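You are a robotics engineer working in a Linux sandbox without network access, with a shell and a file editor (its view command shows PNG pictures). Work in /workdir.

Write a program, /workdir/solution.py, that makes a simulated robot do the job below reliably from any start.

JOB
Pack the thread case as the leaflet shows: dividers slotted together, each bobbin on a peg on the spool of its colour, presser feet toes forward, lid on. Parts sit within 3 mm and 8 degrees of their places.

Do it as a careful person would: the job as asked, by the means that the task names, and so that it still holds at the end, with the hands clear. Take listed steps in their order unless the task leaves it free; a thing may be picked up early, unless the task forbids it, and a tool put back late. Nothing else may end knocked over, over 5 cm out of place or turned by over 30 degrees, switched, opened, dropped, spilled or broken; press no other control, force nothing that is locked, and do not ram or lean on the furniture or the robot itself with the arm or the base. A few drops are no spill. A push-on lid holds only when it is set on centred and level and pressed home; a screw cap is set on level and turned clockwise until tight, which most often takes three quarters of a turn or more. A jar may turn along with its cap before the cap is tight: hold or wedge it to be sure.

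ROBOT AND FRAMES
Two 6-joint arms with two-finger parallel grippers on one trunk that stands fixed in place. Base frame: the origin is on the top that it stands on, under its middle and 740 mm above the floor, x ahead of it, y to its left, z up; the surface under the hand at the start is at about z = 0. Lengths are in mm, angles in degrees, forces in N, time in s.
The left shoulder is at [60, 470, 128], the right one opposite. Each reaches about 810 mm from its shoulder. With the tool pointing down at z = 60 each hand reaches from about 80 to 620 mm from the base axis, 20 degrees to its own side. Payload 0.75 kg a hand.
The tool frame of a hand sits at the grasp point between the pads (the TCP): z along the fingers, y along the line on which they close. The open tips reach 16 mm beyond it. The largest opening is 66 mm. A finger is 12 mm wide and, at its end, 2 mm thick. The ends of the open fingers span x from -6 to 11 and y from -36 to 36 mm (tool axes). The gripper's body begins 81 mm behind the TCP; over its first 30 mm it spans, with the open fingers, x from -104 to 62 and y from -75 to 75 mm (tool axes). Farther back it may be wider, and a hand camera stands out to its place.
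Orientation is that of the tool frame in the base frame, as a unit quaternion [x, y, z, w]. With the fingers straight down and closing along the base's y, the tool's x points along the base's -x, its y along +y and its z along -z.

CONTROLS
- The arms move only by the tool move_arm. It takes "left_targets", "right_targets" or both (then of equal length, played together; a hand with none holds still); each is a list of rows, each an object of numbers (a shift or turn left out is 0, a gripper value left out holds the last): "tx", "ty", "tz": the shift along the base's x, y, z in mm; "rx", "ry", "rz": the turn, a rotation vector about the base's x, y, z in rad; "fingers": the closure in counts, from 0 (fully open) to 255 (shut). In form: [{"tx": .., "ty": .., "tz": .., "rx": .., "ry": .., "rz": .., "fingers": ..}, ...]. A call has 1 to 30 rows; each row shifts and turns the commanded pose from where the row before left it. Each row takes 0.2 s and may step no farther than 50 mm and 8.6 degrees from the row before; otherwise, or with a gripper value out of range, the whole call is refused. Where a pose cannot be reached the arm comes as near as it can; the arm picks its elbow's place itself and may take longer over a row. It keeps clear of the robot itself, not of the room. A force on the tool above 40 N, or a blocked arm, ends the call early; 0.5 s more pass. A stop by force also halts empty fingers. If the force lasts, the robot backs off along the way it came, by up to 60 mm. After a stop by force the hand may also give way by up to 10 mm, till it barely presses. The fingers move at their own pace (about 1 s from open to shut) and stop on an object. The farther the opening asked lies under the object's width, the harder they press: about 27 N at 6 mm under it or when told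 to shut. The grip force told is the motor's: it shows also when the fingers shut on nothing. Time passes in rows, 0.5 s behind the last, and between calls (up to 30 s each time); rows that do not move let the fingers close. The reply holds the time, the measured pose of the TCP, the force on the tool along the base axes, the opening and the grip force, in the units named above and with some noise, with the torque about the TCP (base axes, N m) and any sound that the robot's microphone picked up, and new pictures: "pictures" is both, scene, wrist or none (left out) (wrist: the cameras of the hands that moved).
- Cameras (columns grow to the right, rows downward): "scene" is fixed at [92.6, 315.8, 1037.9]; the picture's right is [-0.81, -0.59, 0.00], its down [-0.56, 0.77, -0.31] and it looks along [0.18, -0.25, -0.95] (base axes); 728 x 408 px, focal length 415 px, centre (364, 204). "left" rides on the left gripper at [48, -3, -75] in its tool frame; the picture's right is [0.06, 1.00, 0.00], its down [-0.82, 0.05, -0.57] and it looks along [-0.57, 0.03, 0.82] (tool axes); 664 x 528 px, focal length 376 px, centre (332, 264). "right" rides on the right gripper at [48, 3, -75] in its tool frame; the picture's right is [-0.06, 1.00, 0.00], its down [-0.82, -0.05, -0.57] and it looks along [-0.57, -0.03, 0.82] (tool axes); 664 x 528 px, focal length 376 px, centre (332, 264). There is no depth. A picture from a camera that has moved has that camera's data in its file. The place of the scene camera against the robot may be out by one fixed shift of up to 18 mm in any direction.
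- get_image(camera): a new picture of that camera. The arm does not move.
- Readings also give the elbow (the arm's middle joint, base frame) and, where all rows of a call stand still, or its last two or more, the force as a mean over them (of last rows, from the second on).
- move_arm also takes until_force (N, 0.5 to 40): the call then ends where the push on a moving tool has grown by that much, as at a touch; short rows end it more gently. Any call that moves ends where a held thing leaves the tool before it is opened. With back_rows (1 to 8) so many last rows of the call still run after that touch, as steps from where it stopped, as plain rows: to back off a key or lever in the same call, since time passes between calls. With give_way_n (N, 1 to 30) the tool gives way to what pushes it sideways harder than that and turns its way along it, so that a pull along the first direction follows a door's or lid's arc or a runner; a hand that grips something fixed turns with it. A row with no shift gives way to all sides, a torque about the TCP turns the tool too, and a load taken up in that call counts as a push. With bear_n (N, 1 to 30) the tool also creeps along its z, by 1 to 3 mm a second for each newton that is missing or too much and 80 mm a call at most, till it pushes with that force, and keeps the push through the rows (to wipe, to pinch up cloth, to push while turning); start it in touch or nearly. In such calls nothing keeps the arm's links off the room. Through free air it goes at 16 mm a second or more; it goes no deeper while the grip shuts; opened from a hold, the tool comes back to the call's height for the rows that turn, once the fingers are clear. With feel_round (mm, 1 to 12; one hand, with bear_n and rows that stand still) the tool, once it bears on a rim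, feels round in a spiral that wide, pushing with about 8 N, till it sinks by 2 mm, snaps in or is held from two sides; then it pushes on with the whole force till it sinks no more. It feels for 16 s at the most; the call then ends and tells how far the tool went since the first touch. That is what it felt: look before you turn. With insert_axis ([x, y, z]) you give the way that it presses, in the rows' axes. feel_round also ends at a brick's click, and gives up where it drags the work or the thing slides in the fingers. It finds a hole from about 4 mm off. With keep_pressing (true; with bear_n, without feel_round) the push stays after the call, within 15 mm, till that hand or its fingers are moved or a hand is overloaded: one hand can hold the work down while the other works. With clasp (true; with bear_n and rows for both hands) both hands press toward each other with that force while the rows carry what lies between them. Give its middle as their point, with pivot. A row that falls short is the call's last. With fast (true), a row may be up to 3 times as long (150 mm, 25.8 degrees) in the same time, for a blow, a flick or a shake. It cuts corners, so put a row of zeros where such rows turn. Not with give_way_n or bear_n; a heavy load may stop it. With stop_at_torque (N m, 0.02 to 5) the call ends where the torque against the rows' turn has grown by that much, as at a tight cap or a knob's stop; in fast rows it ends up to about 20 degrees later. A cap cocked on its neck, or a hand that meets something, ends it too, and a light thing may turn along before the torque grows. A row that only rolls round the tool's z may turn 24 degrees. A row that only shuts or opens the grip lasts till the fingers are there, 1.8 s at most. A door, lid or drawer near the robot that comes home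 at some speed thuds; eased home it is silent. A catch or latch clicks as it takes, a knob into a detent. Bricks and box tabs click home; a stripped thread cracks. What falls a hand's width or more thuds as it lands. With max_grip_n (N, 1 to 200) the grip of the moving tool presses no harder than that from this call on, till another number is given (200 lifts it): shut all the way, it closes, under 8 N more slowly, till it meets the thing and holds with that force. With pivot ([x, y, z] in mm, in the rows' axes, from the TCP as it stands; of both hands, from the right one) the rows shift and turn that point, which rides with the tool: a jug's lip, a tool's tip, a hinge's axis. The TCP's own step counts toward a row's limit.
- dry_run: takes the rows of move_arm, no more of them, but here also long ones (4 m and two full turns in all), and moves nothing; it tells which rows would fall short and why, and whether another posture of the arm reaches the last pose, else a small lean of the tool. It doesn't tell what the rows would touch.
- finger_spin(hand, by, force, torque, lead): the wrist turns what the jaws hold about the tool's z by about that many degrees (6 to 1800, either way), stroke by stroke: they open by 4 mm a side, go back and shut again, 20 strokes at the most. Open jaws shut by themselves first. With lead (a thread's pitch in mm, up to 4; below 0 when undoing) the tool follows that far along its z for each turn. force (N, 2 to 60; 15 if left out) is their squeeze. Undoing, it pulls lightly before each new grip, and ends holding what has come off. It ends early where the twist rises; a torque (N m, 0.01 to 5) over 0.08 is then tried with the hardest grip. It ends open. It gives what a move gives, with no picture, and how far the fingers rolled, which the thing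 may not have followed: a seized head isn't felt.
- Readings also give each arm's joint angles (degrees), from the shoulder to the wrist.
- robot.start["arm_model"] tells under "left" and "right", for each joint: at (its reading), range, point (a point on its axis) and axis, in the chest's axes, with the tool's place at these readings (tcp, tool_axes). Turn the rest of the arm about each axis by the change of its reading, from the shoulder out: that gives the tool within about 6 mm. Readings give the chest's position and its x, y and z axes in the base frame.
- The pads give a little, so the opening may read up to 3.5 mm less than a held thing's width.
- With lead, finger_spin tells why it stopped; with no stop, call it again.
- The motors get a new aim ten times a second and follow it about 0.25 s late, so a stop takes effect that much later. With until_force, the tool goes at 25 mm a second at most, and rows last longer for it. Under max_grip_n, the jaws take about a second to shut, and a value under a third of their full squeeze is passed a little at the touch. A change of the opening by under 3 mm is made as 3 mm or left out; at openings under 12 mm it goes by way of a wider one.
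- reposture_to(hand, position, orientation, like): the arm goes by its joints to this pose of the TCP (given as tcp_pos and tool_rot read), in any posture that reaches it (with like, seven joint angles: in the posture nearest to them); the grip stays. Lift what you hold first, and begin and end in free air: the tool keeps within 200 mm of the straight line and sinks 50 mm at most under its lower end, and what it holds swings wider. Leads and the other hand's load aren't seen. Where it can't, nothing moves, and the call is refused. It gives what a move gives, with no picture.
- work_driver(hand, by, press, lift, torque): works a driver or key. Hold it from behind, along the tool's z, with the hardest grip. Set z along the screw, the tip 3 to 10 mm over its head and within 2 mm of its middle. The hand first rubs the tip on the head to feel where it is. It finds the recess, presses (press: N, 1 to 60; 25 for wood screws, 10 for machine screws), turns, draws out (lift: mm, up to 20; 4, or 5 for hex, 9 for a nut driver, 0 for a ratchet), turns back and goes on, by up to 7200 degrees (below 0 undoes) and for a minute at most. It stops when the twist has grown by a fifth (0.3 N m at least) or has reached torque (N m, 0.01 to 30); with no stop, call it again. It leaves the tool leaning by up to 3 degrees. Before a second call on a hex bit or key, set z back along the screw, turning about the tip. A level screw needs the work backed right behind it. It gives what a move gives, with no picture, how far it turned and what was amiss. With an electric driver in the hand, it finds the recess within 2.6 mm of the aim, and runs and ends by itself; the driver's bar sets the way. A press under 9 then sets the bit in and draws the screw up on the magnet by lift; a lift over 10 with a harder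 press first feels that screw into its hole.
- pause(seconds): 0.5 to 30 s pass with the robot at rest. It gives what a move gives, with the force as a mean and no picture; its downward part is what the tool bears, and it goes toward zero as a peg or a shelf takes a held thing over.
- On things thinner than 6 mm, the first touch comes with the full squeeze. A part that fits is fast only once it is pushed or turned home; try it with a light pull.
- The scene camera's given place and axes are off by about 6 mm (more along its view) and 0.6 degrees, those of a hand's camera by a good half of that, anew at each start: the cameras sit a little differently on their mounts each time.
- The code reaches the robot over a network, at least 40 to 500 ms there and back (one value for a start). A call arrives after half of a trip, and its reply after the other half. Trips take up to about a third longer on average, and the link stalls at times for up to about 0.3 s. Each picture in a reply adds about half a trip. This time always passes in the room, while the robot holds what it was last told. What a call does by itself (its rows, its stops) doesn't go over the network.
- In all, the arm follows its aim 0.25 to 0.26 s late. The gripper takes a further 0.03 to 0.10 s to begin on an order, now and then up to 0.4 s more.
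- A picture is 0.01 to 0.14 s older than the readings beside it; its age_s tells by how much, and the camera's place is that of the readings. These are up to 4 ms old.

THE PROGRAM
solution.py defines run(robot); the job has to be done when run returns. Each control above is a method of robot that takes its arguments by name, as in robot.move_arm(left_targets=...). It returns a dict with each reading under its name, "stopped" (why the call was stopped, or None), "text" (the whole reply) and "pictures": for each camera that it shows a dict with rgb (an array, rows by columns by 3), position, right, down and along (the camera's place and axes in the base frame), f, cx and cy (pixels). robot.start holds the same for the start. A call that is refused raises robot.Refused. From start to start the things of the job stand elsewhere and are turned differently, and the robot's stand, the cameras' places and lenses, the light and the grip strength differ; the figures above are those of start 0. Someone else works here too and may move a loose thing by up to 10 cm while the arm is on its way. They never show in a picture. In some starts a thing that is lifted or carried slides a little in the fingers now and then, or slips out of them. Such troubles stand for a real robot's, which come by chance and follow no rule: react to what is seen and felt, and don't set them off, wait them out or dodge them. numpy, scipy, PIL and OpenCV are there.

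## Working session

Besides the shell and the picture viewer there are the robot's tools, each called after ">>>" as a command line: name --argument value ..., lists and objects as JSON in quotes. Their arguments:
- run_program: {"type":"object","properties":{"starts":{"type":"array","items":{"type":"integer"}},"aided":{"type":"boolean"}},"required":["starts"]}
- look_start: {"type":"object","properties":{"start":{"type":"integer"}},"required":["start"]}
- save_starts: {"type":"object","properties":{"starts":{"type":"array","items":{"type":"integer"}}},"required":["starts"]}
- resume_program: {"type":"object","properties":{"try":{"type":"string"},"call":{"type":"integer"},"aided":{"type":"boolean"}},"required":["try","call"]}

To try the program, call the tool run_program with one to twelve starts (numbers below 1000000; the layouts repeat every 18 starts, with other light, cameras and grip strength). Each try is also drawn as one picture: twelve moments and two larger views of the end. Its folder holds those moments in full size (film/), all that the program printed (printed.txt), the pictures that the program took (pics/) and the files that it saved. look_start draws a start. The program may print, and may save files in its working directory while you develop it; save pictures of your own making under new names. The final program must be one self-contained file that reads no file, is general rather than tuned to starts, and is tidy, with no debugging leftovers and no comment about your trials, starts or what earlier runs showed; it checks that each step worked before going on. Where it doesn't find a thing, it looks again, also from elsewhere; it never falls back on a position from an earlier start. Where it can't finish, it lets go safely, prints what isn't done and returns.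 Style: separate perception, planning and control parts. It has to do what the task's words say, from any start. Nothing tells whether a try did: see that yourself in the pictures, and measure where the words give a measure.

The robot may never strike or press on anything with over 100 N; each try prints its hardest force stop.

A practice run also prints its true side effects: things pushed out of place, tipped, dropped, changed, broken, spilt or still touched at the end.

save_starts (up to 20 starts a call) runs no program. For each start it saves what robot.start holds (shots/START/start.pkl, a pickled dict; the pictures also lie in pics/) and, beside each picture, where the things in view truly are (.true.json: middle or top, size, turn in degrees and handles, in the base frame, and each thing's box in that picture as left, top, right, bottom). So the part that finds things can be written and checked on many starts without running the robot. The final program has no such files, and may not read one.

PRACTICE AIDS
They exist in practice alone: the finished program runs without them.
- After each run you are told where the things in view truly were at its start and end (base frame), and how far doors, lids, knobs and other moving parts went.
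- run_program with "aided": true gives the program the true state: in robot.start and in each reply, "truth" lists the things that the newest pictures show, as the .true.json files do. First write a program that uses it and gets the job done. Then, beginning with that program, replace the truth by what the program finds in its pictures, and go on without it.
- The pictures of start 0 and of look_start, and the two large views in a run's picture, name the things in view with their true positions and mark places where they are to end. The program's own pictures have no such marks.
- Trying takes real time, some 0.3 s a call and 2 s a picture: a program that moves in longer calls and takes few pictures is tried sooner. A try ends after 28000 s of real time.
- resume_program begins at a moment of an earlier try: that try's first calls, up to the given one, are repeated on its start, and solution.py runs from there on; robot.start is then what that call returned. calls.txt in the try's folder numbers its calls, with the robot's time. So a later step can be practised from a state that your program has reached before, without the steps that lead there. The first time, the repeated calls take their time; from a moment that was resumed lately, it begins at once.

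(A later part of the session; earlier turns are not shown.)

>>> run_program --starts '[127,130,132,134,137,140,142,143,147,154]' --aided true

```text
start 127: the program ran to its end; ended at 1035 s after 436 calls; force stops 0; side effects: none; picture: runs/030_start127/film.png
truly, at the start (base frame, mm): thread case middle [210.0, -29.0, 15.0], turned 2.0 degrees; long divider middle [518.0, 230.0, 22.0], turned -90.0 degrees; short divider middle [438.0, 230.0, 22.0], turned -90.0 degrees; short divider middle [478.0, 230.0, 22.0], turned -90.0 degrees; red spool middle [432.0, 358.0, 29.0], turned -46.0 degrees; bobbin peg middle [380.0, 136.0, 19.0], turned -13.0 degrees; teal spool middle [419.0, 57.0, 29.0], turned 124.0 degrees; bobbin peg middle [275.0, -253.0, 19.0], turned 5.0 degrees; purple spool middle [325.0, 194.0, 29.0], turned 161.0 degrees; bobbin peg middle [498.0, 102.0, 19.0], turned -11.0 degrees; foot block middle [341.0, -227.0, 19.0], turned 176.0 degrees; gold presser foot middle [199.0, -253.0, 19.0], turned 107.0 degrees; white presser foot middle [299.0, -351.0, 19.0], turned 162.0 degrees; black presser foot middle [406.0, -51.0, 19.0], turned 0.0 degrees; oil bottle middle [234.0, -308.0, 39.0], turned 90.0 degrees; pin tin middle [318.0, -151.0, 23.0], turned -88.0 degrees
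truly, at the end (base frame, mm): thread case middle [211.0, -32.0, 15.0], turned 1.0 degrees; long divider middle [211.0, -32.0, 18.0], turned -179.0 degrees; short divider middle [177.0, -33.0, 18.0], turned 91.0 degrees; short divider middle [245.0, -31.0, 18.0], turned -88.0 degrees; red spool middle [144.0, -2.0, 35.0], turned -104.0 degrees; red bobbin middle [144.0, -3.0, 79.0], turned -103.0 degrees; teal spool middle [210.0, -1.0, 35.0], turned 95.0 degrees; teal bobbin middle [210.0, -1.0, 79.0], turned -115.0 degrees; purple spool middle [277.0, 1.0, 35.0], turned 147.0 degrees; purple bobbin middle [277.0, 2.0, 79.0], turned -88.0 degrees; foot block middle [212.0, -60.0, 25.0], turned 180.0 degrees; gold presser foot middle [193.0, -60.0, 53.0], turned 0.0 degrees; white presser foot middle [213.0, -61.0, 53.0], turned -1.0 degrees; black presser foot middle [232.0, -61.0, 53.0], turned 1.0 degrees; oil bottle middle [145.0, -66.0, 45.0], turned 76.0 degrees; pin tin middle [279.0, -63.0, 29.0], turned -12.0 degrees
40 the long divider does not go home
283 the right arm stopped: stopped in row 5 (right hand): the held thing left the tool; the commanded pose is now the measured one
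436 The thread case is packed.
436 pics 167 cpu 187 real 1511 MB 225

start 130: the program ran to its end; ended at 1136 s after 450 calls; force stops 0; side effects: none; picture: runs/030_start130/film.png
truly, at the start (base frame, mm): thread case middle [240.0, -12.0, 15.0], turned -8.0 degrees; long divider middle [446.0, 199.0, 22.0], turned -97.0 degrees; short divider middle [366.0, 209.0, 22.0], turned -97.0 degrees; short divider middle [406.0, 204.0, 22.0], turned -97.0 degrees; red spool middle [191.0, 367.0, 29.0], turned 121.0 degrees; bobbin peg middle [344.0, -202.0, 19.0], turned -120.0 degrees; red bobbin middle [257.0, 161.0, 30.0], turned -101.0 degrees; teal spool middle [347.0, -141.0, 29.0], turned 11.0 degrees; bobbin peg middle [401.0, -4.0, 19.0], turned 40.0 degrees; teal bobbin middle [279.0, 274.0, 30.0], turned -101.0 degrees; purple spool middle [184.0, 164.0, 29.0], turned -175.0 degrees; bobbin peg middle [168.0, -144.0, 19.0], turned -151.0 degrees; purple bobbin middle [268.0, 218.0, 30.0], turned -101.0 degrees; foot block middle [257.0, -287.0, 19.0], turned -76.0 degrees; gold presser foot middle [393.0, -85.0, 19.0], turned -126.0 degrees; white presser foot middle [83.0, -169.0, 19.0], turned -147.0 degrees
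truly, at the end (base frame, mm): thread case middle [241.0, -12.0, 15.0], turned -9.0 degrees; long divider middle [241.0, -12.0, 18.0], turned -9.0 degrees; short divider middle [208.0, -6.0, 18.0], turned 81.0 degrees; short divider middle [275.0, -17.0, 18.0], turned -99.0 degrees; red spool middle [180.0, 28.0, 35.0], turned 83.0 degrees; red bobbin middle [181.0, 28.0, 79.0], turned -113.0 degrees; teal spool middle [246.0, 18.0, 35.0], turned 32.0 degrees; teal bobbin middle [247.0, 18.0, 79.0], turned 172.0 degrees; purple spool middle [313.0, 8.0, 35.0], turned -168.0 degrees; purple bobbin middle [313.0, 8.0, 79.0], turned -113.0 degrees; foot block middle [237.0, -40.0, 25.0], turned -9.0 degrees; gold presser foot middle [219.0, -38.0, 53.0], turned -9.0 degrees; white presser foot middle [237.0, -40.0, 53.0], turned -9.0 degrees; black presser foot middle [256.0, -43.0, 53.0], turned -8.0 degrees; oil bottle middle [170.0, -34.0, 45.0], turned -130.0 degrees; pin tin middle [303.0, -52.0, 29.0], turned -141.0 degrees
40 the long divider does not go home
269 the teal bobbin does not go home
450 The thread case is packed.
450 pics 167 cpu 190 real 1603 MB 225

start 132: the program ran to its end; ended at 1021 s after 430 calls; force stops 0; side effects: none; picture: runs/030_start132/film.png
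truly, at the start (base frame, mm): thread case middle [330.0, -3.0, 15.0], turned -89.0 degrees; long divider middle [484.0, 234.0, 22.0], turned -103.0 degrees; short divider middle [406.0, 252.0, 22.0], turned -103.0 degrees; short divider middle [445.0, 243.0, 22.0], turned -103.0 degrees; red spool middle [634.0, 256.0, 29.0], turned -45.0 degrees; bobbin peg middle [521.0, 99.0, 19.0], turned -124.0 degrees; red bobbin middle [276.0, 195.0, 30.0], turned -78.0 degrees; teal spool middle [45.0, 197.0, 29.0], turned -89.0 degrees; bobbin peg middle [181.0, 38.0, 19.0], turned -58.0 degrees; teal bobbin middle [252.0, 309.0, 30.0], turned -78.0 degrees; purple spool middle [103.0, 26.0, 29.0], turned 146.0 degrees; bobbin peg middle [318.0, -280.0, 19.0], turned 117.0 degrees; purple bobbin middle [264.0, 252.0, 30.0], turned -78.0 degrees; foot block middle [389.0, -236.0, 19.0], turned -90.0 degrees; gold presser foot middle [213.0, -111.0, 19.0], turned 114.0 degrees; white presser foot middle [147.0, -48.0, 19.0], turned -62.0 degrees
truly, at the end (base frame, mm): thread case middle [332.0, -5.0, 15.0], turned -89.0 degrees; long divider middle [333.0, -5.0, 18.0], turned -89.0 degrees; short divider middle [332.0, 30.0, 18.0], turned -179.0 degrees; short divider middle [334.0, -38.0, 18.0], turned 1.0 degrees; red spool middle [363.0, 62.0, 35.0], turned -74.0 degrees; red bobbin middle [363.0, 63.0, 79.0], turned -74.0 degrees; teal spool middle [363.0, -4.0, 35.0], turned 49.0 degrees; teal bobbin middle [364.0, -4.0, 79.0], turned -88.0 degrees; purple spool middle [365.0, -72.0, 35.0], turned 118.0 degrees; purple bobbin middle [366.0, -73.0, 79.0], turned -45.0 degrees; foot block middle [304.0, -5.0, 25.0], turned -90.0 degrees; gold presser foot middle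 [304.0, 14.0, 53.0], turned -90.0 degrees; white presser foot middle [304.0, -4.0, 53.0], turned -90.0 degrees; black presser foot middle [303.0, -23.0, 53.0], turned -90.0 degrees; oil bottle middle [300.0, 62.0, 45.0], turned -30.0 degrees; pin tin middle [303.0, -73.0, 29.0], turned -136.0 degrees
158 the peg is not where it was
335 the gold foot does not go home
430 The thread case is packed.
430 pics 165 cpu 203 real 1502 MB 245

start 134: the program ran to its end; ended at 1081 s after 504 calls; force stops 0; side effects: none; picture: runs/030_start134/film.png
truly, at the start (base frame, mm): thread case middle [293.0, -7.0, 15.0], turned -93.0 degrees; long divider middle [463.0, 302.0, 22.0], turned -99.0 degrees; short divider middle [384.0, 314.0, 22.0], turned -99.0 degrees; short divider middle [423.0, 308.0, 22.0], turned -99.0 degrees; red spool middle [402.0, 166.0, 29.0], turned 99.0 degrees; bobbin peg middle [416.0, 73.0, 29.0], turned -85.0 degrees; red bobbin middle [230.0, 203.0, 30.0], turned -108.0 degrees; teal spool middle [150.0, -72.0, 29.0], turned -88.0 degrees; bobbin peg middle [398.0, -100.0, 19.0], turned 28.0 degrees; teal bobbin middle [266.0, 313.0, 30.0], turned -108.0 degrees; purple spool middle [271.0, 390.0, 29.0], turned 109.0 degrees; bobbin peg middle [132.0, 5.0, 19.0], turned -84.0 degrees; purple bobbin middle [248.0, 258.0, 30.0], turned -108.0 degrees; foot block middle [58.0, -313.0, 19.0], turned -101.0 degrees; gold presser foot middle [239.0, -172.0, 19.0], turned 122.0 degrees; white presser foot middle [207.0, -246.0, 19.0], turned -164.0 degrees
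truly, at the end (base frame, mm): thread case middle [294.0, -8.0, 15.0], turned -94.0 degrees; long divider middle [294.0, -8.0, 18.0], turned -94.0 degrees; short divider middle [296.0, 25.0, 18.0], turned 176.0 degrees; short divider middle [292.0, -42.0, 18.0], turned -4.0 degrees; red spool middle [330.0, 56.0, 35.0], turned 81.0 degrees; red bobbin middle [330.0, 55.0, 79.0], turned -109.0 degrees; teal spool middle [325.0, -10.0, 35.0], turned -132.0 degrees; teal bobbin middle [325.0, -11.0, 79.0], turned -136.0 degrees; purple spool middle [321.0, -78.0, 35.0], turned -151.0 degrees; purple bobbin middle [322.0, -78.0, 79.0], turned -78.0 degrees; foot block middle [266.0, -7.0, 25.0], turned -93.0 degrees; gold presser foot middle [267.0, 13.0, 53.0], turned -93.0 degrees; white presser foot middle [266.0, -6.0, 53.0], turned -93.0 degrees; black presser foot middle [264.0, -26.0, 53.0], turned -93.0 degrees; oil bottle middle [266.0, 60.0, 45.0], turned 7.0 degrees; pin tin middle [258.0, -74.0, 29.0], turned -99.0 degrees
163 the purple spool does not go home
504 The thread case is packed.
504 pics 162 cpu 213 real 1632 MB 242

start 137: the program ran to its end; ended at 1019 s after 479 calls; force stops 0; side effects: case rack was pushed out of place; picture: runs/030_start137/film.png
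truly, at the start (base frame, mm): thread case middle [235.0, -126.0, 15.0], turned -7.0 degrees; long divider middle [436.0, 226.0, 22.0], turned -96.0 degrees; short divider middle [356.0, 234.0, 22.0], turned -96.0 degrees; short divider middle [396.0, 230.0, 22.0], turned -96.0 degrees; red spool middle [444.0, 379.0, 29.0], turned -137.0 degrees; bobbin peg middle [266.0, 249.0, 19.0], turned -168.0 degrees; red bobbin middle [203.0, 143.0, 30.0], turned -72.0 degrees; teal spool middle [211.0, 15.0, 29.0], turned -171.0 degrees; bobbin peg middle [297.0, 44.0, 19.0], turned 119.0 degrees; teal bobbin middle [168.0, 253.0, 30.0], turned -72.0 degrees; purple spool middle [362.0, 28.0, 29.0], turned -30.0 degrees; bobbin peg middle [427.0, 67.0, 19.0], turned 137.0 degrees; purple bobbin middle [185.0, 198.0, 30.0], turned -72.0 degrees; foot block middle [229.0, -343.0, 19.0], turned 98.0 degrees; gold presser foot middle [200.0, -443.0, 19.0], turned 113.0 degrees; white presser foot middle [127.0, -270.0, 19.0], turned 106.0 degrees
truly, at the end (base frame, mm): thread case middle [235.0, -123.0, 15.0], turned -7.0 degrees; long divider middle [235.0, -123.0, 18.0], turned -7.0 degrees; short divider middle [201.0, -119.0, 18.0], turned -97.0 degrees; short divider middle [269.0, -127.0, 18.0], turned -97.0 degrees; red spool middle [172.0, -85.0, 35.0], turned -110.0 degrees; red bobbin middle [172.0, -85.0, 79.0], turned -4.0 degrees; teal spool middle [239.0, -92.0, 35.0], turned 153.0 degrees; teal bobbin middle [238.0, -92.0, 79.0], turned -128.0 degrees; purple spool middle [305.0, -100.0, 35.0], turned -37.0 degrees; purple bobbin middle [305.0, -99.0, 79.0], turned -111.0 degrees; foot block middle [231.0, -151.0, 25.0], turned 174.0 degrees; gold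 presser foot middle [212.0, -149.0, 53.0], turned -6.0 degrees; white presser foot middle [230.0, -151.0, 53.0], turned -5.0 degrees; black presser foot middle [250.0, -154.0, 53.0], turned -5.0 degrees; oil bottle middle [165.0, -146.0, 45.0], turned -136.0 degrees; pin tin middle [298.0, -162.0, 29.0], turned 64.0 degrees
35 the long divider does not go home
117 the red spool is not where it was
448 the right arm stopped: stopped in row 5 (right hand): the held thing left the tool; the commanded pose is now the measured one
479 The thread case is packed.
479 pics 169 cpu 210 real 1525 MB 226

start 140: the program ran to its end; ended at 1003 s after 498 calls; force stops 0; side effects: none; picture: runs/030_start140/film.png
truly, at the start (base frame, mm): thread case middle [264.0, 16.0, 15.0], turned 2.0 degrees; long divider middle [517.0, 321.0, 22.0], turned -91.0 degrees; short divider middle [437.0, 322.0, 22.0], turned -91.0 degrees; short divider middle [477.0, 322.0, 22.0], turned -91.0 degrees; red spool middle [312.0, 505.0, 29.0], turned -23.0 degrees; bobbin peg middle [67.0, 131.0, 19.0], turned 69.0 degrees; red bobbin middle [346.0, 247.0, 30.0], turned -76.0 degrees; teal spool middle [460.0, 158.0, 29.0], turned -144.0 degrees; bobbin peg middle [413.0, 64.0, 10.0], turned 83.0 degrees; teal bobbin middle [318.0, 360.0, 30.0], turned -76.0 degrees; purple spool middle [402.0, 495.0, 29.0], turned 50.0 degrees; bobbin peg middle [195.0, 143.0, 19.0], turned 151.0 degrees; purple bobbin middle [332.0, 303.0, 30.0], turned -76.0 degrees; gold presser foot middle [154.0, -378.0, 19.0], turned -91.0 degrees; white presser foot middle [167.0, -243.0, 19.0], turned -47.0 degrees; black presser foot middle [233.0, -124.0, 19.0], turned -88.0 degrees
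truly, at the end (base frame, mm): thread case middle [264.0, 16.0, 15.0], turned 2.0 degrees; long divider middle [264.0, 16.0, 18.0], turned -178.0 degrees; short divider middle [298.0, 18.0, 18.0], turned 92.0 degrees; short divider middle [230.0, 15.0, 18.0], turned 92.0 degrees; red spool middle [196.0, 45.0, 35.0], turned -96.0 degrees; red bobbin middle [196.0, 44.0, 79.0], turned -102.0 degrees; teal spool middle [263.0, 47.0, 35.0], turned -172.0 degrees; teal bobbin middle [264.0, 47.0, 79.0], turned -118.0 degrees; purple spool middle [330.0, 50.0, 35.0], turned -8.0 degrees; purple bobbin middle [330.0, 50.0, 79.0], turned -102.0 degrees; foot block middle [264.0, -13.0, 25.0], turned -177.0 degrees; gold presser foot middle [245.0, -13.0, 53.0], turned 3.0 degrees; white presser foot middle [263.0, -12.0, 53.0], turned 3.0 degrees; black presser foot middle [283.0, -11.0, 53.0], turned 3.0 degrees; oil bottle middle [198.0, -17.0, 45.0], turned -48.0 degrees; pin tin middle [332.0, -13.0, 29.0], turned -16.0 degrees
408 the black foot does not go home
440 the foot block is not where it was
498 The thread case is packed.
498 pics 175 cpu 214 real 1543 MB 229

start 142: the program ran to its end; ended at 914 s after 418 calls; force stops 0; side effects: none; picture: runs/030_start142/film.png
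truly, at the start (base frame, mm): thread case middle [308.0, 84.0, 15.0], turned -79.0 degrees; long divider middle [525.0, 344.0, 22.0], turned -93.0 degrees; short divider middle [445.0, 349.0, 22.0], turned -93.0 degrees; short divider middle [485.0, 346.0, 22.0], turned -93.0 degrees; red spool middle [262.0, 507.0, 29.0], turned 32.0 degrees; bobbin peg middle [151.0, 109.0, 19.0], turned -156.0 degrees; red bobbin middle [220.0, 268.0, 30.0], turned -101.0 degrees; teal spool middle [380.0, 255.0, 29.0], turned -175.0 degrees; bobbin peg middle [274.0, -168.0, 19.0], turned -82.0 degrees; teal bobbin middle [241.0, 382.0, 30.0], turned -101.0 degrees; purple spool middle [64.0, 218.0, 29.0], turned -6.0 degrees; bobbin peg middle [221.0, -127.0, 19.0], turned 76.0 degrees; purple bobbin middle [231.0, 325.0, 30.0], turned -101.0 degrees; foot block middle [204.0, -224.0, 19.0], turned -92.0 degrees; gold presser foot middle [281.0, -322.0, 19.0], turned 162.0 degrees; white presser foot middle [227.0, -327.0, 19.0], turned -31.0 degrees
truly, at the end (base frame, mm): thread case middle [309.0, 81.0, 15.0], turned -79.0 degrees; long divider middle [310.0, 82.0, 18.0], turned -79.0 degrees; short divider middle [303.0, 115.0, 18.0], turned -169.0 degrees; short divider middle [316.0, 48.0, 18.0], turned -169.0 degrees; red spool middle [328.0, 153.0, 35.0], turned -31.0 degrees; red bobbin middle [328.0, 153.0, 79.0], turned -94.0 degrees; teal spool middle [341.0, 87.0, 35.0], turned 165.0 degrees; teal bobbin middle [342.0, 87.0, 79.0], turned -124.0 degrees; purple spool middle [353.0, 22.0, 35.0], turned 50.0 degrees; purple bobbin middle [354.0, 21.0, 79.0], turned -22.0 degrees; foot block middle [281.0, 77.0, 25.0], turned -79.0 degrees; gold presser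 foot middle [277.0, 96.0, 53.0], turned -79.0 degrees; white presser foot middle [282.0, 77.0, 53.0], turned -79.0 degrees; black presser foot middle [285.0, 59.0, 53.0], turned -79.0 degrees; oil bottle middle [266.0, 141.0, 45.0], turned -51.0 degrees; pin tin middle [292.0, 10.0, 29.0], turned 16.0 degrees
418 The thread case is packed.
418 pics 161 cpu 196 real 1372 MB 224

start 143: the program ran to its end; ended at 982 s after 410 calls; force stops 0; side effects: none; picture: runs/030_start143/film.png
truly, at the start (base frame, mm): thread case middle [263.0, 13.0, 15.0], turned 90.0 degrees; long divider middle [428.0, 296.0, 22.0], turned -102.0 degrees; short divider middle [350.0, 313.0, 22.0], turned -102.0 degrees; short divider middle [389.0, 305.0, 22.0], turned -102.0 degrees; red spool middle [158.0, 253.0, 29.0], turned 4.0 degrees; bobbin peg middle [63.0, 145.0, 19.0], turned -8.0 degrees; red bobbin middle [259.0, 211.0, 30.0], turned -76.0 degrees; teal spool middle [318.0, 454.0, 29.0], turned 59.0 degrees; bobbin peg middle [285.0, -137.0, 19.0], turned -73.0 degrees; purple spool middle [564.0, 311.0, 29.0], turned 135.0 degrees; bobbin peg middle [456.0, 144.0, 19.0], turned 36.0 degrees; purple bobbin middle [246.0, 267.0, 30.0], turned -76.0 degrees; foot block middle [76.0, -310.0, 19.0], turned 69.0 degrees; gold presser foot middle [148.0, -112.0, 19.0], turned -135.0 degrees; white presser foot middle [288.0, -251.0, 19.0], turned -110.0 degrees; black presser foot middle [166.0, -319.0, 19.0], turned 134.0 degrees
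truly, at the end (base frame, mm): thread case middle [266.0, 10.0, 15.0], turned 90.0 degrees; long divider middle [266.0, 10.0, 18.0], turned -90.0 degrees; short divider middle [266.0, 44.0, 18.0], turned -180.0 degrees; short divider middle [265.0, -24.0, 18.0], turned -180.0 degrees; red spool middle [235.0, -57.0, 35.0], turned 50.0 degrees; red bobbin middle [235.0, -57.0, 79.0], turned -15.0 degrees; teal spool middle [235.0, 10.0, 35.0], turned 0.0 degrees; teal bobbin middle [235.0, 10.0, 79.0], turned -105.0 degrees; purple spool middle [234.0, 78.0, 35.0], turned 91.0 degrees; purple bobbin middle [235.0, 78.0, 79.0], turned -89.0 degrees; foot block middle [295.0, 11.0, 25.0], turned 90.0 degrees; gold presser foot middle [295.0, -8.0, 53.0], turned 90.0 degrees; white presser foot middle [295.0, 12.0, 53.0], turned 90.0 degrees; black presser foot middle [295.0, 29.0, 53.0], turned 90.0 degrees; oil bottle middle [297.0, -58.0, 45.0], turned 17.0 degrees; pin tin middle [297.0, 79.0, 29.0], turned -45.0 degrees
410 The thread case is packed.
410 pics 158 cpu 206 real 1439 MB 225

start 147: the program ran to its end; ended at 1108 s after 439 calls; force stops 0; side effects: none; picture: runs/030_start147/film.png
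truly, at the start (base frame, mm): thread case middle [376.0, 26.0, 15.0], turned 89.0 degrees; long divider middle [518.0, 330.0, 22.0], turned -90.0 degrees; short divider middle [438.0, 330.0, 22.0], turned -90.0 degrees; short divider middle [478.0, 330.0, 22.0], turned -90.0 degrees; red spool middle [470.0, 450.0, 29.0], turned 65.0 degrees; bobbin peg middle [255.0, 165.0, 19.0], turned -120.0 degrees; red bobbin middle [174.0, 191.0, 30.0], turned -65.0 degrees; teal spool middle [329.0, 271.0, 29.0], turned -123.0 degrees; bobbin peg middle [496.0, 61.0, 29.0], turned -94.0 degrees; teal bobbin middle [125.0, 296.0, 30.0], turned -65.0 degrees; purple spool middle [369.0, 424.0, 29.0], turned 79.0 degrees; bobbin peg middle [506.0, 187.0, 19.0], turned -152.0 degrees; purple bobbin middle [149.0, 243.0, 30.0], turned -65.0 degrees; foot block middle [44.0, -164.0, 19.0], turned -165.0 degrees; gold presser foot middle [253.0, -111.0, 19.0], turned 173.0 degrees; white presser foot middle [260.0, 63.0, 19.0], turned 148.0 degrees
truly, at the end (base frame, mm): thread case middle [377.0, 26.0, 15.0], turned 89.0 degrees; long divider middle [377.0, 25.0, 18.0], turned -91.0 degrees; short divider middle [376.0, -8.0, 18.0], turned -1.0 degrees; short divider middle [378.0, 60.0, 18.0], turned -1.0 degrees; red spool middle [343.0, -40.0, 35.0], turned 79.0 degrees; red bobbin middle [343.0, -41.0, 79.0], turned 13.0 degrees; teal spool middle [346.0, 26.0, 35.0], turned -124.0 degrees; teal bobbin middle [346.0, 27.0, 79.0], turned -121.0 degrees; purple spool middle [347.0, 93.0, 35.0], turned 33.0 degrees; purple bobbin middle [346.0, 93.0, 79.0], turned -46.0 degrees; foot block middle [406.0, 24.0, 25.0], turned -91.0 degrees; oil bottle middle [406.0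, -41.0, 45.0], turned -162.0 degrees; pin tin middle [408.0, 93.0, 29.0], turned -16.0 degrees; case lid middle [377.0, 26.0, 72.0], turned -91.0 degrees; cone holder middle [363.0, -520.0, 23.0], turned -90.0 degrees; stand mast middle [244.0, -715.0, 25.0], turned -90.0 degrees
439 The thread case is packed.
439 pics 160 cpu 196 real 1480 MB 239

start 154: the program ran to its end; ended at 950 s after 416 calls; force stops 0; side effects: none; picture: runs/030_start154/film.png
truly, at the start (base frame, mm): thread case middle [238.0, -37.0, 15.0], turned 62.0 degrees; long divider middle [507.0, 231.0, 22.0], turned -89.0 degrees; short divider middle [427.0, 229.0, 22.0], turned -89.0 degrees; short divider middle [467.0, 230.0, 22.0], turned -89.0 degrees; red spool middle [455.0, 339.0, 29.0], turned -13.0 degrees; bobbin peg middle [693.0, 205.0, 19.0], turned -127.0 degrees; red bobbin middle [260.0, 144.0, 30.0], turned -91.0 degrees; teal spool middle [277.0, 382.0, 29.0], turned 17.0 degrees; bobbin peg middle [454.0, 75.0, 19.0], turned -90.0 degrees; teal bobbin middle [262.0, 260.0, 30.0], turned -91.0 degrees; purple spool middle [164.0, 194.0, 29.0], turned 74.0 degrees; bobbin peg middle [378.0, 205.0, 19.0], turned -4.0 degrees; purple bobbin middle [261.0, 202.0, 30.0], turned -91.0 degrees; foot block middle [230.0, -403.0, 19.0], turned -15.0 degrees; gold presser foot middle [559.0, -305.0, 19.0], turned -151.0 degrees; white presser foot middle [341.0, -365.0, 19.0], turned 68.0 degrees
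truly, at the end (base frame, mm): thread case middle [239.0, -36.0, 15.0], turned 61.0 degrees; long divider middle [239.0, -36.0, 18.0], turned -119.0 degrees; short divider middle [223.0, -66.0, 18.0], turned -29.0 degrees; short divider middle [255.0, -6.0, 18.0], turned 151.0 degrees; red spool middle [179.0, -80.0, 35.0], turned -27.0 degrees; red bobbin middle [179.0, -80.0, 79.0], turned -107.0 degrees; teal spool middle [212.0, -22.0, 35.0], turned -11.0 degrees; teal bobbin middle [212.0, -22.0, 79.0], turned -118.0 degrees; purple spool middle [244.0, 38.0, 35.0], turned 75.0 degrees; purple bobbin middle [244.0, 38.0, 79.0], turned -103.0 degrees; foot block middle [264.0, -50.0, 25.0], turned 62.0 degrees; gold presser foot middle [255.0, -67.0, 53.0], turned 62.0 degrees; white presser foot middle [264.0, -50.0, 53.0], turned 62.0 degrees; black presser foot middle [273.0, -33.0, 53.0], turned 62.0 degrees; oil bottle middle [234.0, -111.0, 45.0], turned -6.0 degrees; pin tin middle [298.0, 8.0, 29.0], turned 73.0 degrees
416 The thread case is packed.
416 pics 154 cpu 195 real 1471 MB 241
```

```bash
cd /workdir; ls runs | tail -15; ls dev; wc -l dev/p*.py
```

```text
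sim_13_2_dm
sim_14
sim_14_2_d
sim_17_1_sm
sim_17_2
sim_2
sim_3
sim_3_1_s
sim_4_5_m
sim_5
sim_7
sim_7_1_s
sim_8
sim_8_2_m
sim_8_3_dsm
__pycache__
build.py
cal.py
ck.py
core.py
dimfit.py
ed.py
ev.py
fing.pkl
fing.py
guard.py
kfit.py
kin.py
lay.py
layouts.pkl
lf.py
lg
mc.py
mcd.py
mcs.py
mkev.py
mont.py
multi.py
mv.py
p0_geom.py
p1_arm.py
p2_parts.py
p3_edges.py
p4_belief.py
p5_search.py
p6_world.py
p7_plan.py
p8_hand.py
p9_job.py
par.sh
pk.py
plot.py
replay.py
rp.py
rs.py
sfm.py
sfm0.pkl
sfm4.pkl
sh.py
shapes0.py
show.py
sim.py
slides.py
snap.py
st.py
sv.py
t.py
t1.py
t10.py
t11.py
t12.py
t13.py
t14.py
t15.py
t16.py
t17.py
t18.py
t19.py
t2.py
t20.py
t21.py
t22.py
t23.py
t24.py
t25.py
t26.py
t27.py
t27b.py
t28.py
t3.py
t4.py
t5.py
t6.py
t7.py
t8.py
t9.py
tr.py
tr2.py
tr3.py
x_ev.py
x_fine.py
x_guard.py
x_push.py
x_rec.py
x_survey.py
x_tuck.py
x_tuck_tail.py
xlib.py
   174 dev/p0_geom.py
    87 dev/p1_arm.py
   188 dev/p2_parts.py
   225 dev/p3_edges.py
   177 dev/p4_belief.py
   251 dev/p5_search.py
   398 dev/p6_world.py
   292 dev/p7_plan.py
   146 dev/p8_hand.py
   578 dev/p9_job.py
     8 dev/pk.py
    15 dev/plot.py
  2539 total
```

```bash
cd /workdir; ls runs/030_start137; cat runs/030_start137/printed.txt | head -80; cat dev/lg; cat dev/mv.py; cat dev/ev.py
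```

```text
calls.txt
ck022.pkl
ck071.pkl
ck094.pkl
ck116.pkl
ck140.pkl
ck166.pkl
ck188.pkl
ck213.pkl
ck237.pkl
ck256.pkl
ck282.pkl
ck298.pkl
ck317.pkl
ck336.pkl
ck354.pkl
ck377.pkl
ck407.pkl
ck423.pkl
ck442.pkl
events.pkl
film
film.png
log.txt
ovl.pkl
pics
printed.txt
rec00.pkl
rec01.pkl
rec02.pkl
rec03.pkl
rec04.pkl
solution.py
35 the long divider does not go home
117 the red spool is not where it was
448 the right arm stopped: stopped in row 5 (right hand): the held thing left the tool; the commanded pose is now the measured one
479 The thread case is packed.
479 pics 169 cpu 210 real 1525 MB 226
#!/bin/bash
# lg RUN from to [grep -v pattern]
awk -v a=$2 -v b=$3 '$1>=a && $1<=b' /workdir/runs/$1/log.txt | grep -Ev "${4:-BRING}" | sed 's/  */ /g; s/-0\.0/0/g; s/\b0\.0/0/g; s/\b0\./\./g; s/ True//' | cut -c1-140
# unexplained moves of things that were not held
from replay import *
import re
for r in sorted(glob.glob(f'/workdir/runs/{sys.argv[1]}_start*')):
    run=r.split('/')[-1]; L=Player(run).L; log=open(r+'/log.txt').read(); last={}; done=set()
    B=[(int(n),nm) for n,nm in re.findall(r'(\d+) BRING (.*) clock',log)]; PK=[int(n) for n in re.findall(r'(\d+) +picked',log)]
    for n,(_,kw,d) in enumerate(L):
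        cur=[nm for k,nm in B if k<n][-1:] or ['survey']
        if n+3 in PK: done.add(cur[0].split()[0]+cur[0].split()[-1])
        for t in d.get('truth') or []:
            nm=t['name']; key={'case lid':'lidlid'}.get(nm,nm.split()[0]+nm.split()[-1])
            if key in done or sum(x['name']==nm for x in L[0][2]['truth'])>1 or nm in('bobbin peg','cone holder','short divider'): continue
            c=np.array(t['centre'])
            if nm in last and 9<np.linalg.norm(c-last[nm][1])<130 and c[1]>-500: print(run[:3],run[9:],nm,'%d-%d'%(last[nm][0],n),'%.0f mm'%np.linalg.norm(c-last[nm][1]),'during',cur[0])
            last[nm]=n,c
# ev.py RUN [n ...] : true errors in the case frame (aided runs) at call n (default: last)
import pickle,glob,sys,numpy as np
def load(run):
    L=[]
    for name in sorted(glob.glob(f'/workdir/runs/{run}/rec*.pkl')):
        f=open(name,'rb')
        try:
            while 1: L.append(pickle.load(f)[2].get('truth') or [])
        except EOFError: pass
    return L
G={'long divider':[(0,0,18)],'short divider':[(-33.5,0,18),(33.5,0,18)],'foot block':[(0,-28.5,25)],'oil bottle':[(-67,-31,45)],'pin tin':[(67,-31,28.5)],
 'bobbin peg':[(x,31,67) for x in (-67,0,67)]}
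for c,x in zip(('red','teal','purple'),(-67,0,67)): G[c+' spool']=[(x,31,35)]; G[c+' bobbin']=[(x,31,79)]
for c,x in zip(('gold','white','black'),(-19,0,19)): G[c+' presser foot']=[(x,-28.5,53)]
def errs(T):
    c=[t for t in T if t['name']=='thread case']
    if not c: return []
    c=c[0]; a=np.radians(c['yaw']); R=np.array([[np.cos(a),np.sin(a),0],[-np.sin(a),np.cos(a),0],[0,0,1]]); out=[]
    for t in T:
        if t['name'] in G:
            p=R@(np.array(t['centre'])-(*c['centre'][:2],0)); e=min((p-g for g in G[t['name']]),key=np.linalg.norm)
            out.append((t['name'],e,t.get('tilt',0),(t.get('yaw',0)-c['yaw'])%360))
    return out
if __name__=='__main__':
    L=load(sys.argv[1])
    for n in sys.argv[2:] or [max(i for i,t in enumerate(L) if len(t)>10)]:
        print(n,'; '.join('%s %.1f %.1f %.0f%s%s'%(nm.replace(' presser foot','F').replace('divider','D').replace(' spool','S').replace(' bobbin','B'),*e,' t%d'%t if t else '',' y%d'%y if 'foot' in nm else '') for nm,e,t,y in errs(L[int(n)]) if np.linalg.norm(e)<30).replace('-0.','-.').replace(' 0.',' .'))
```

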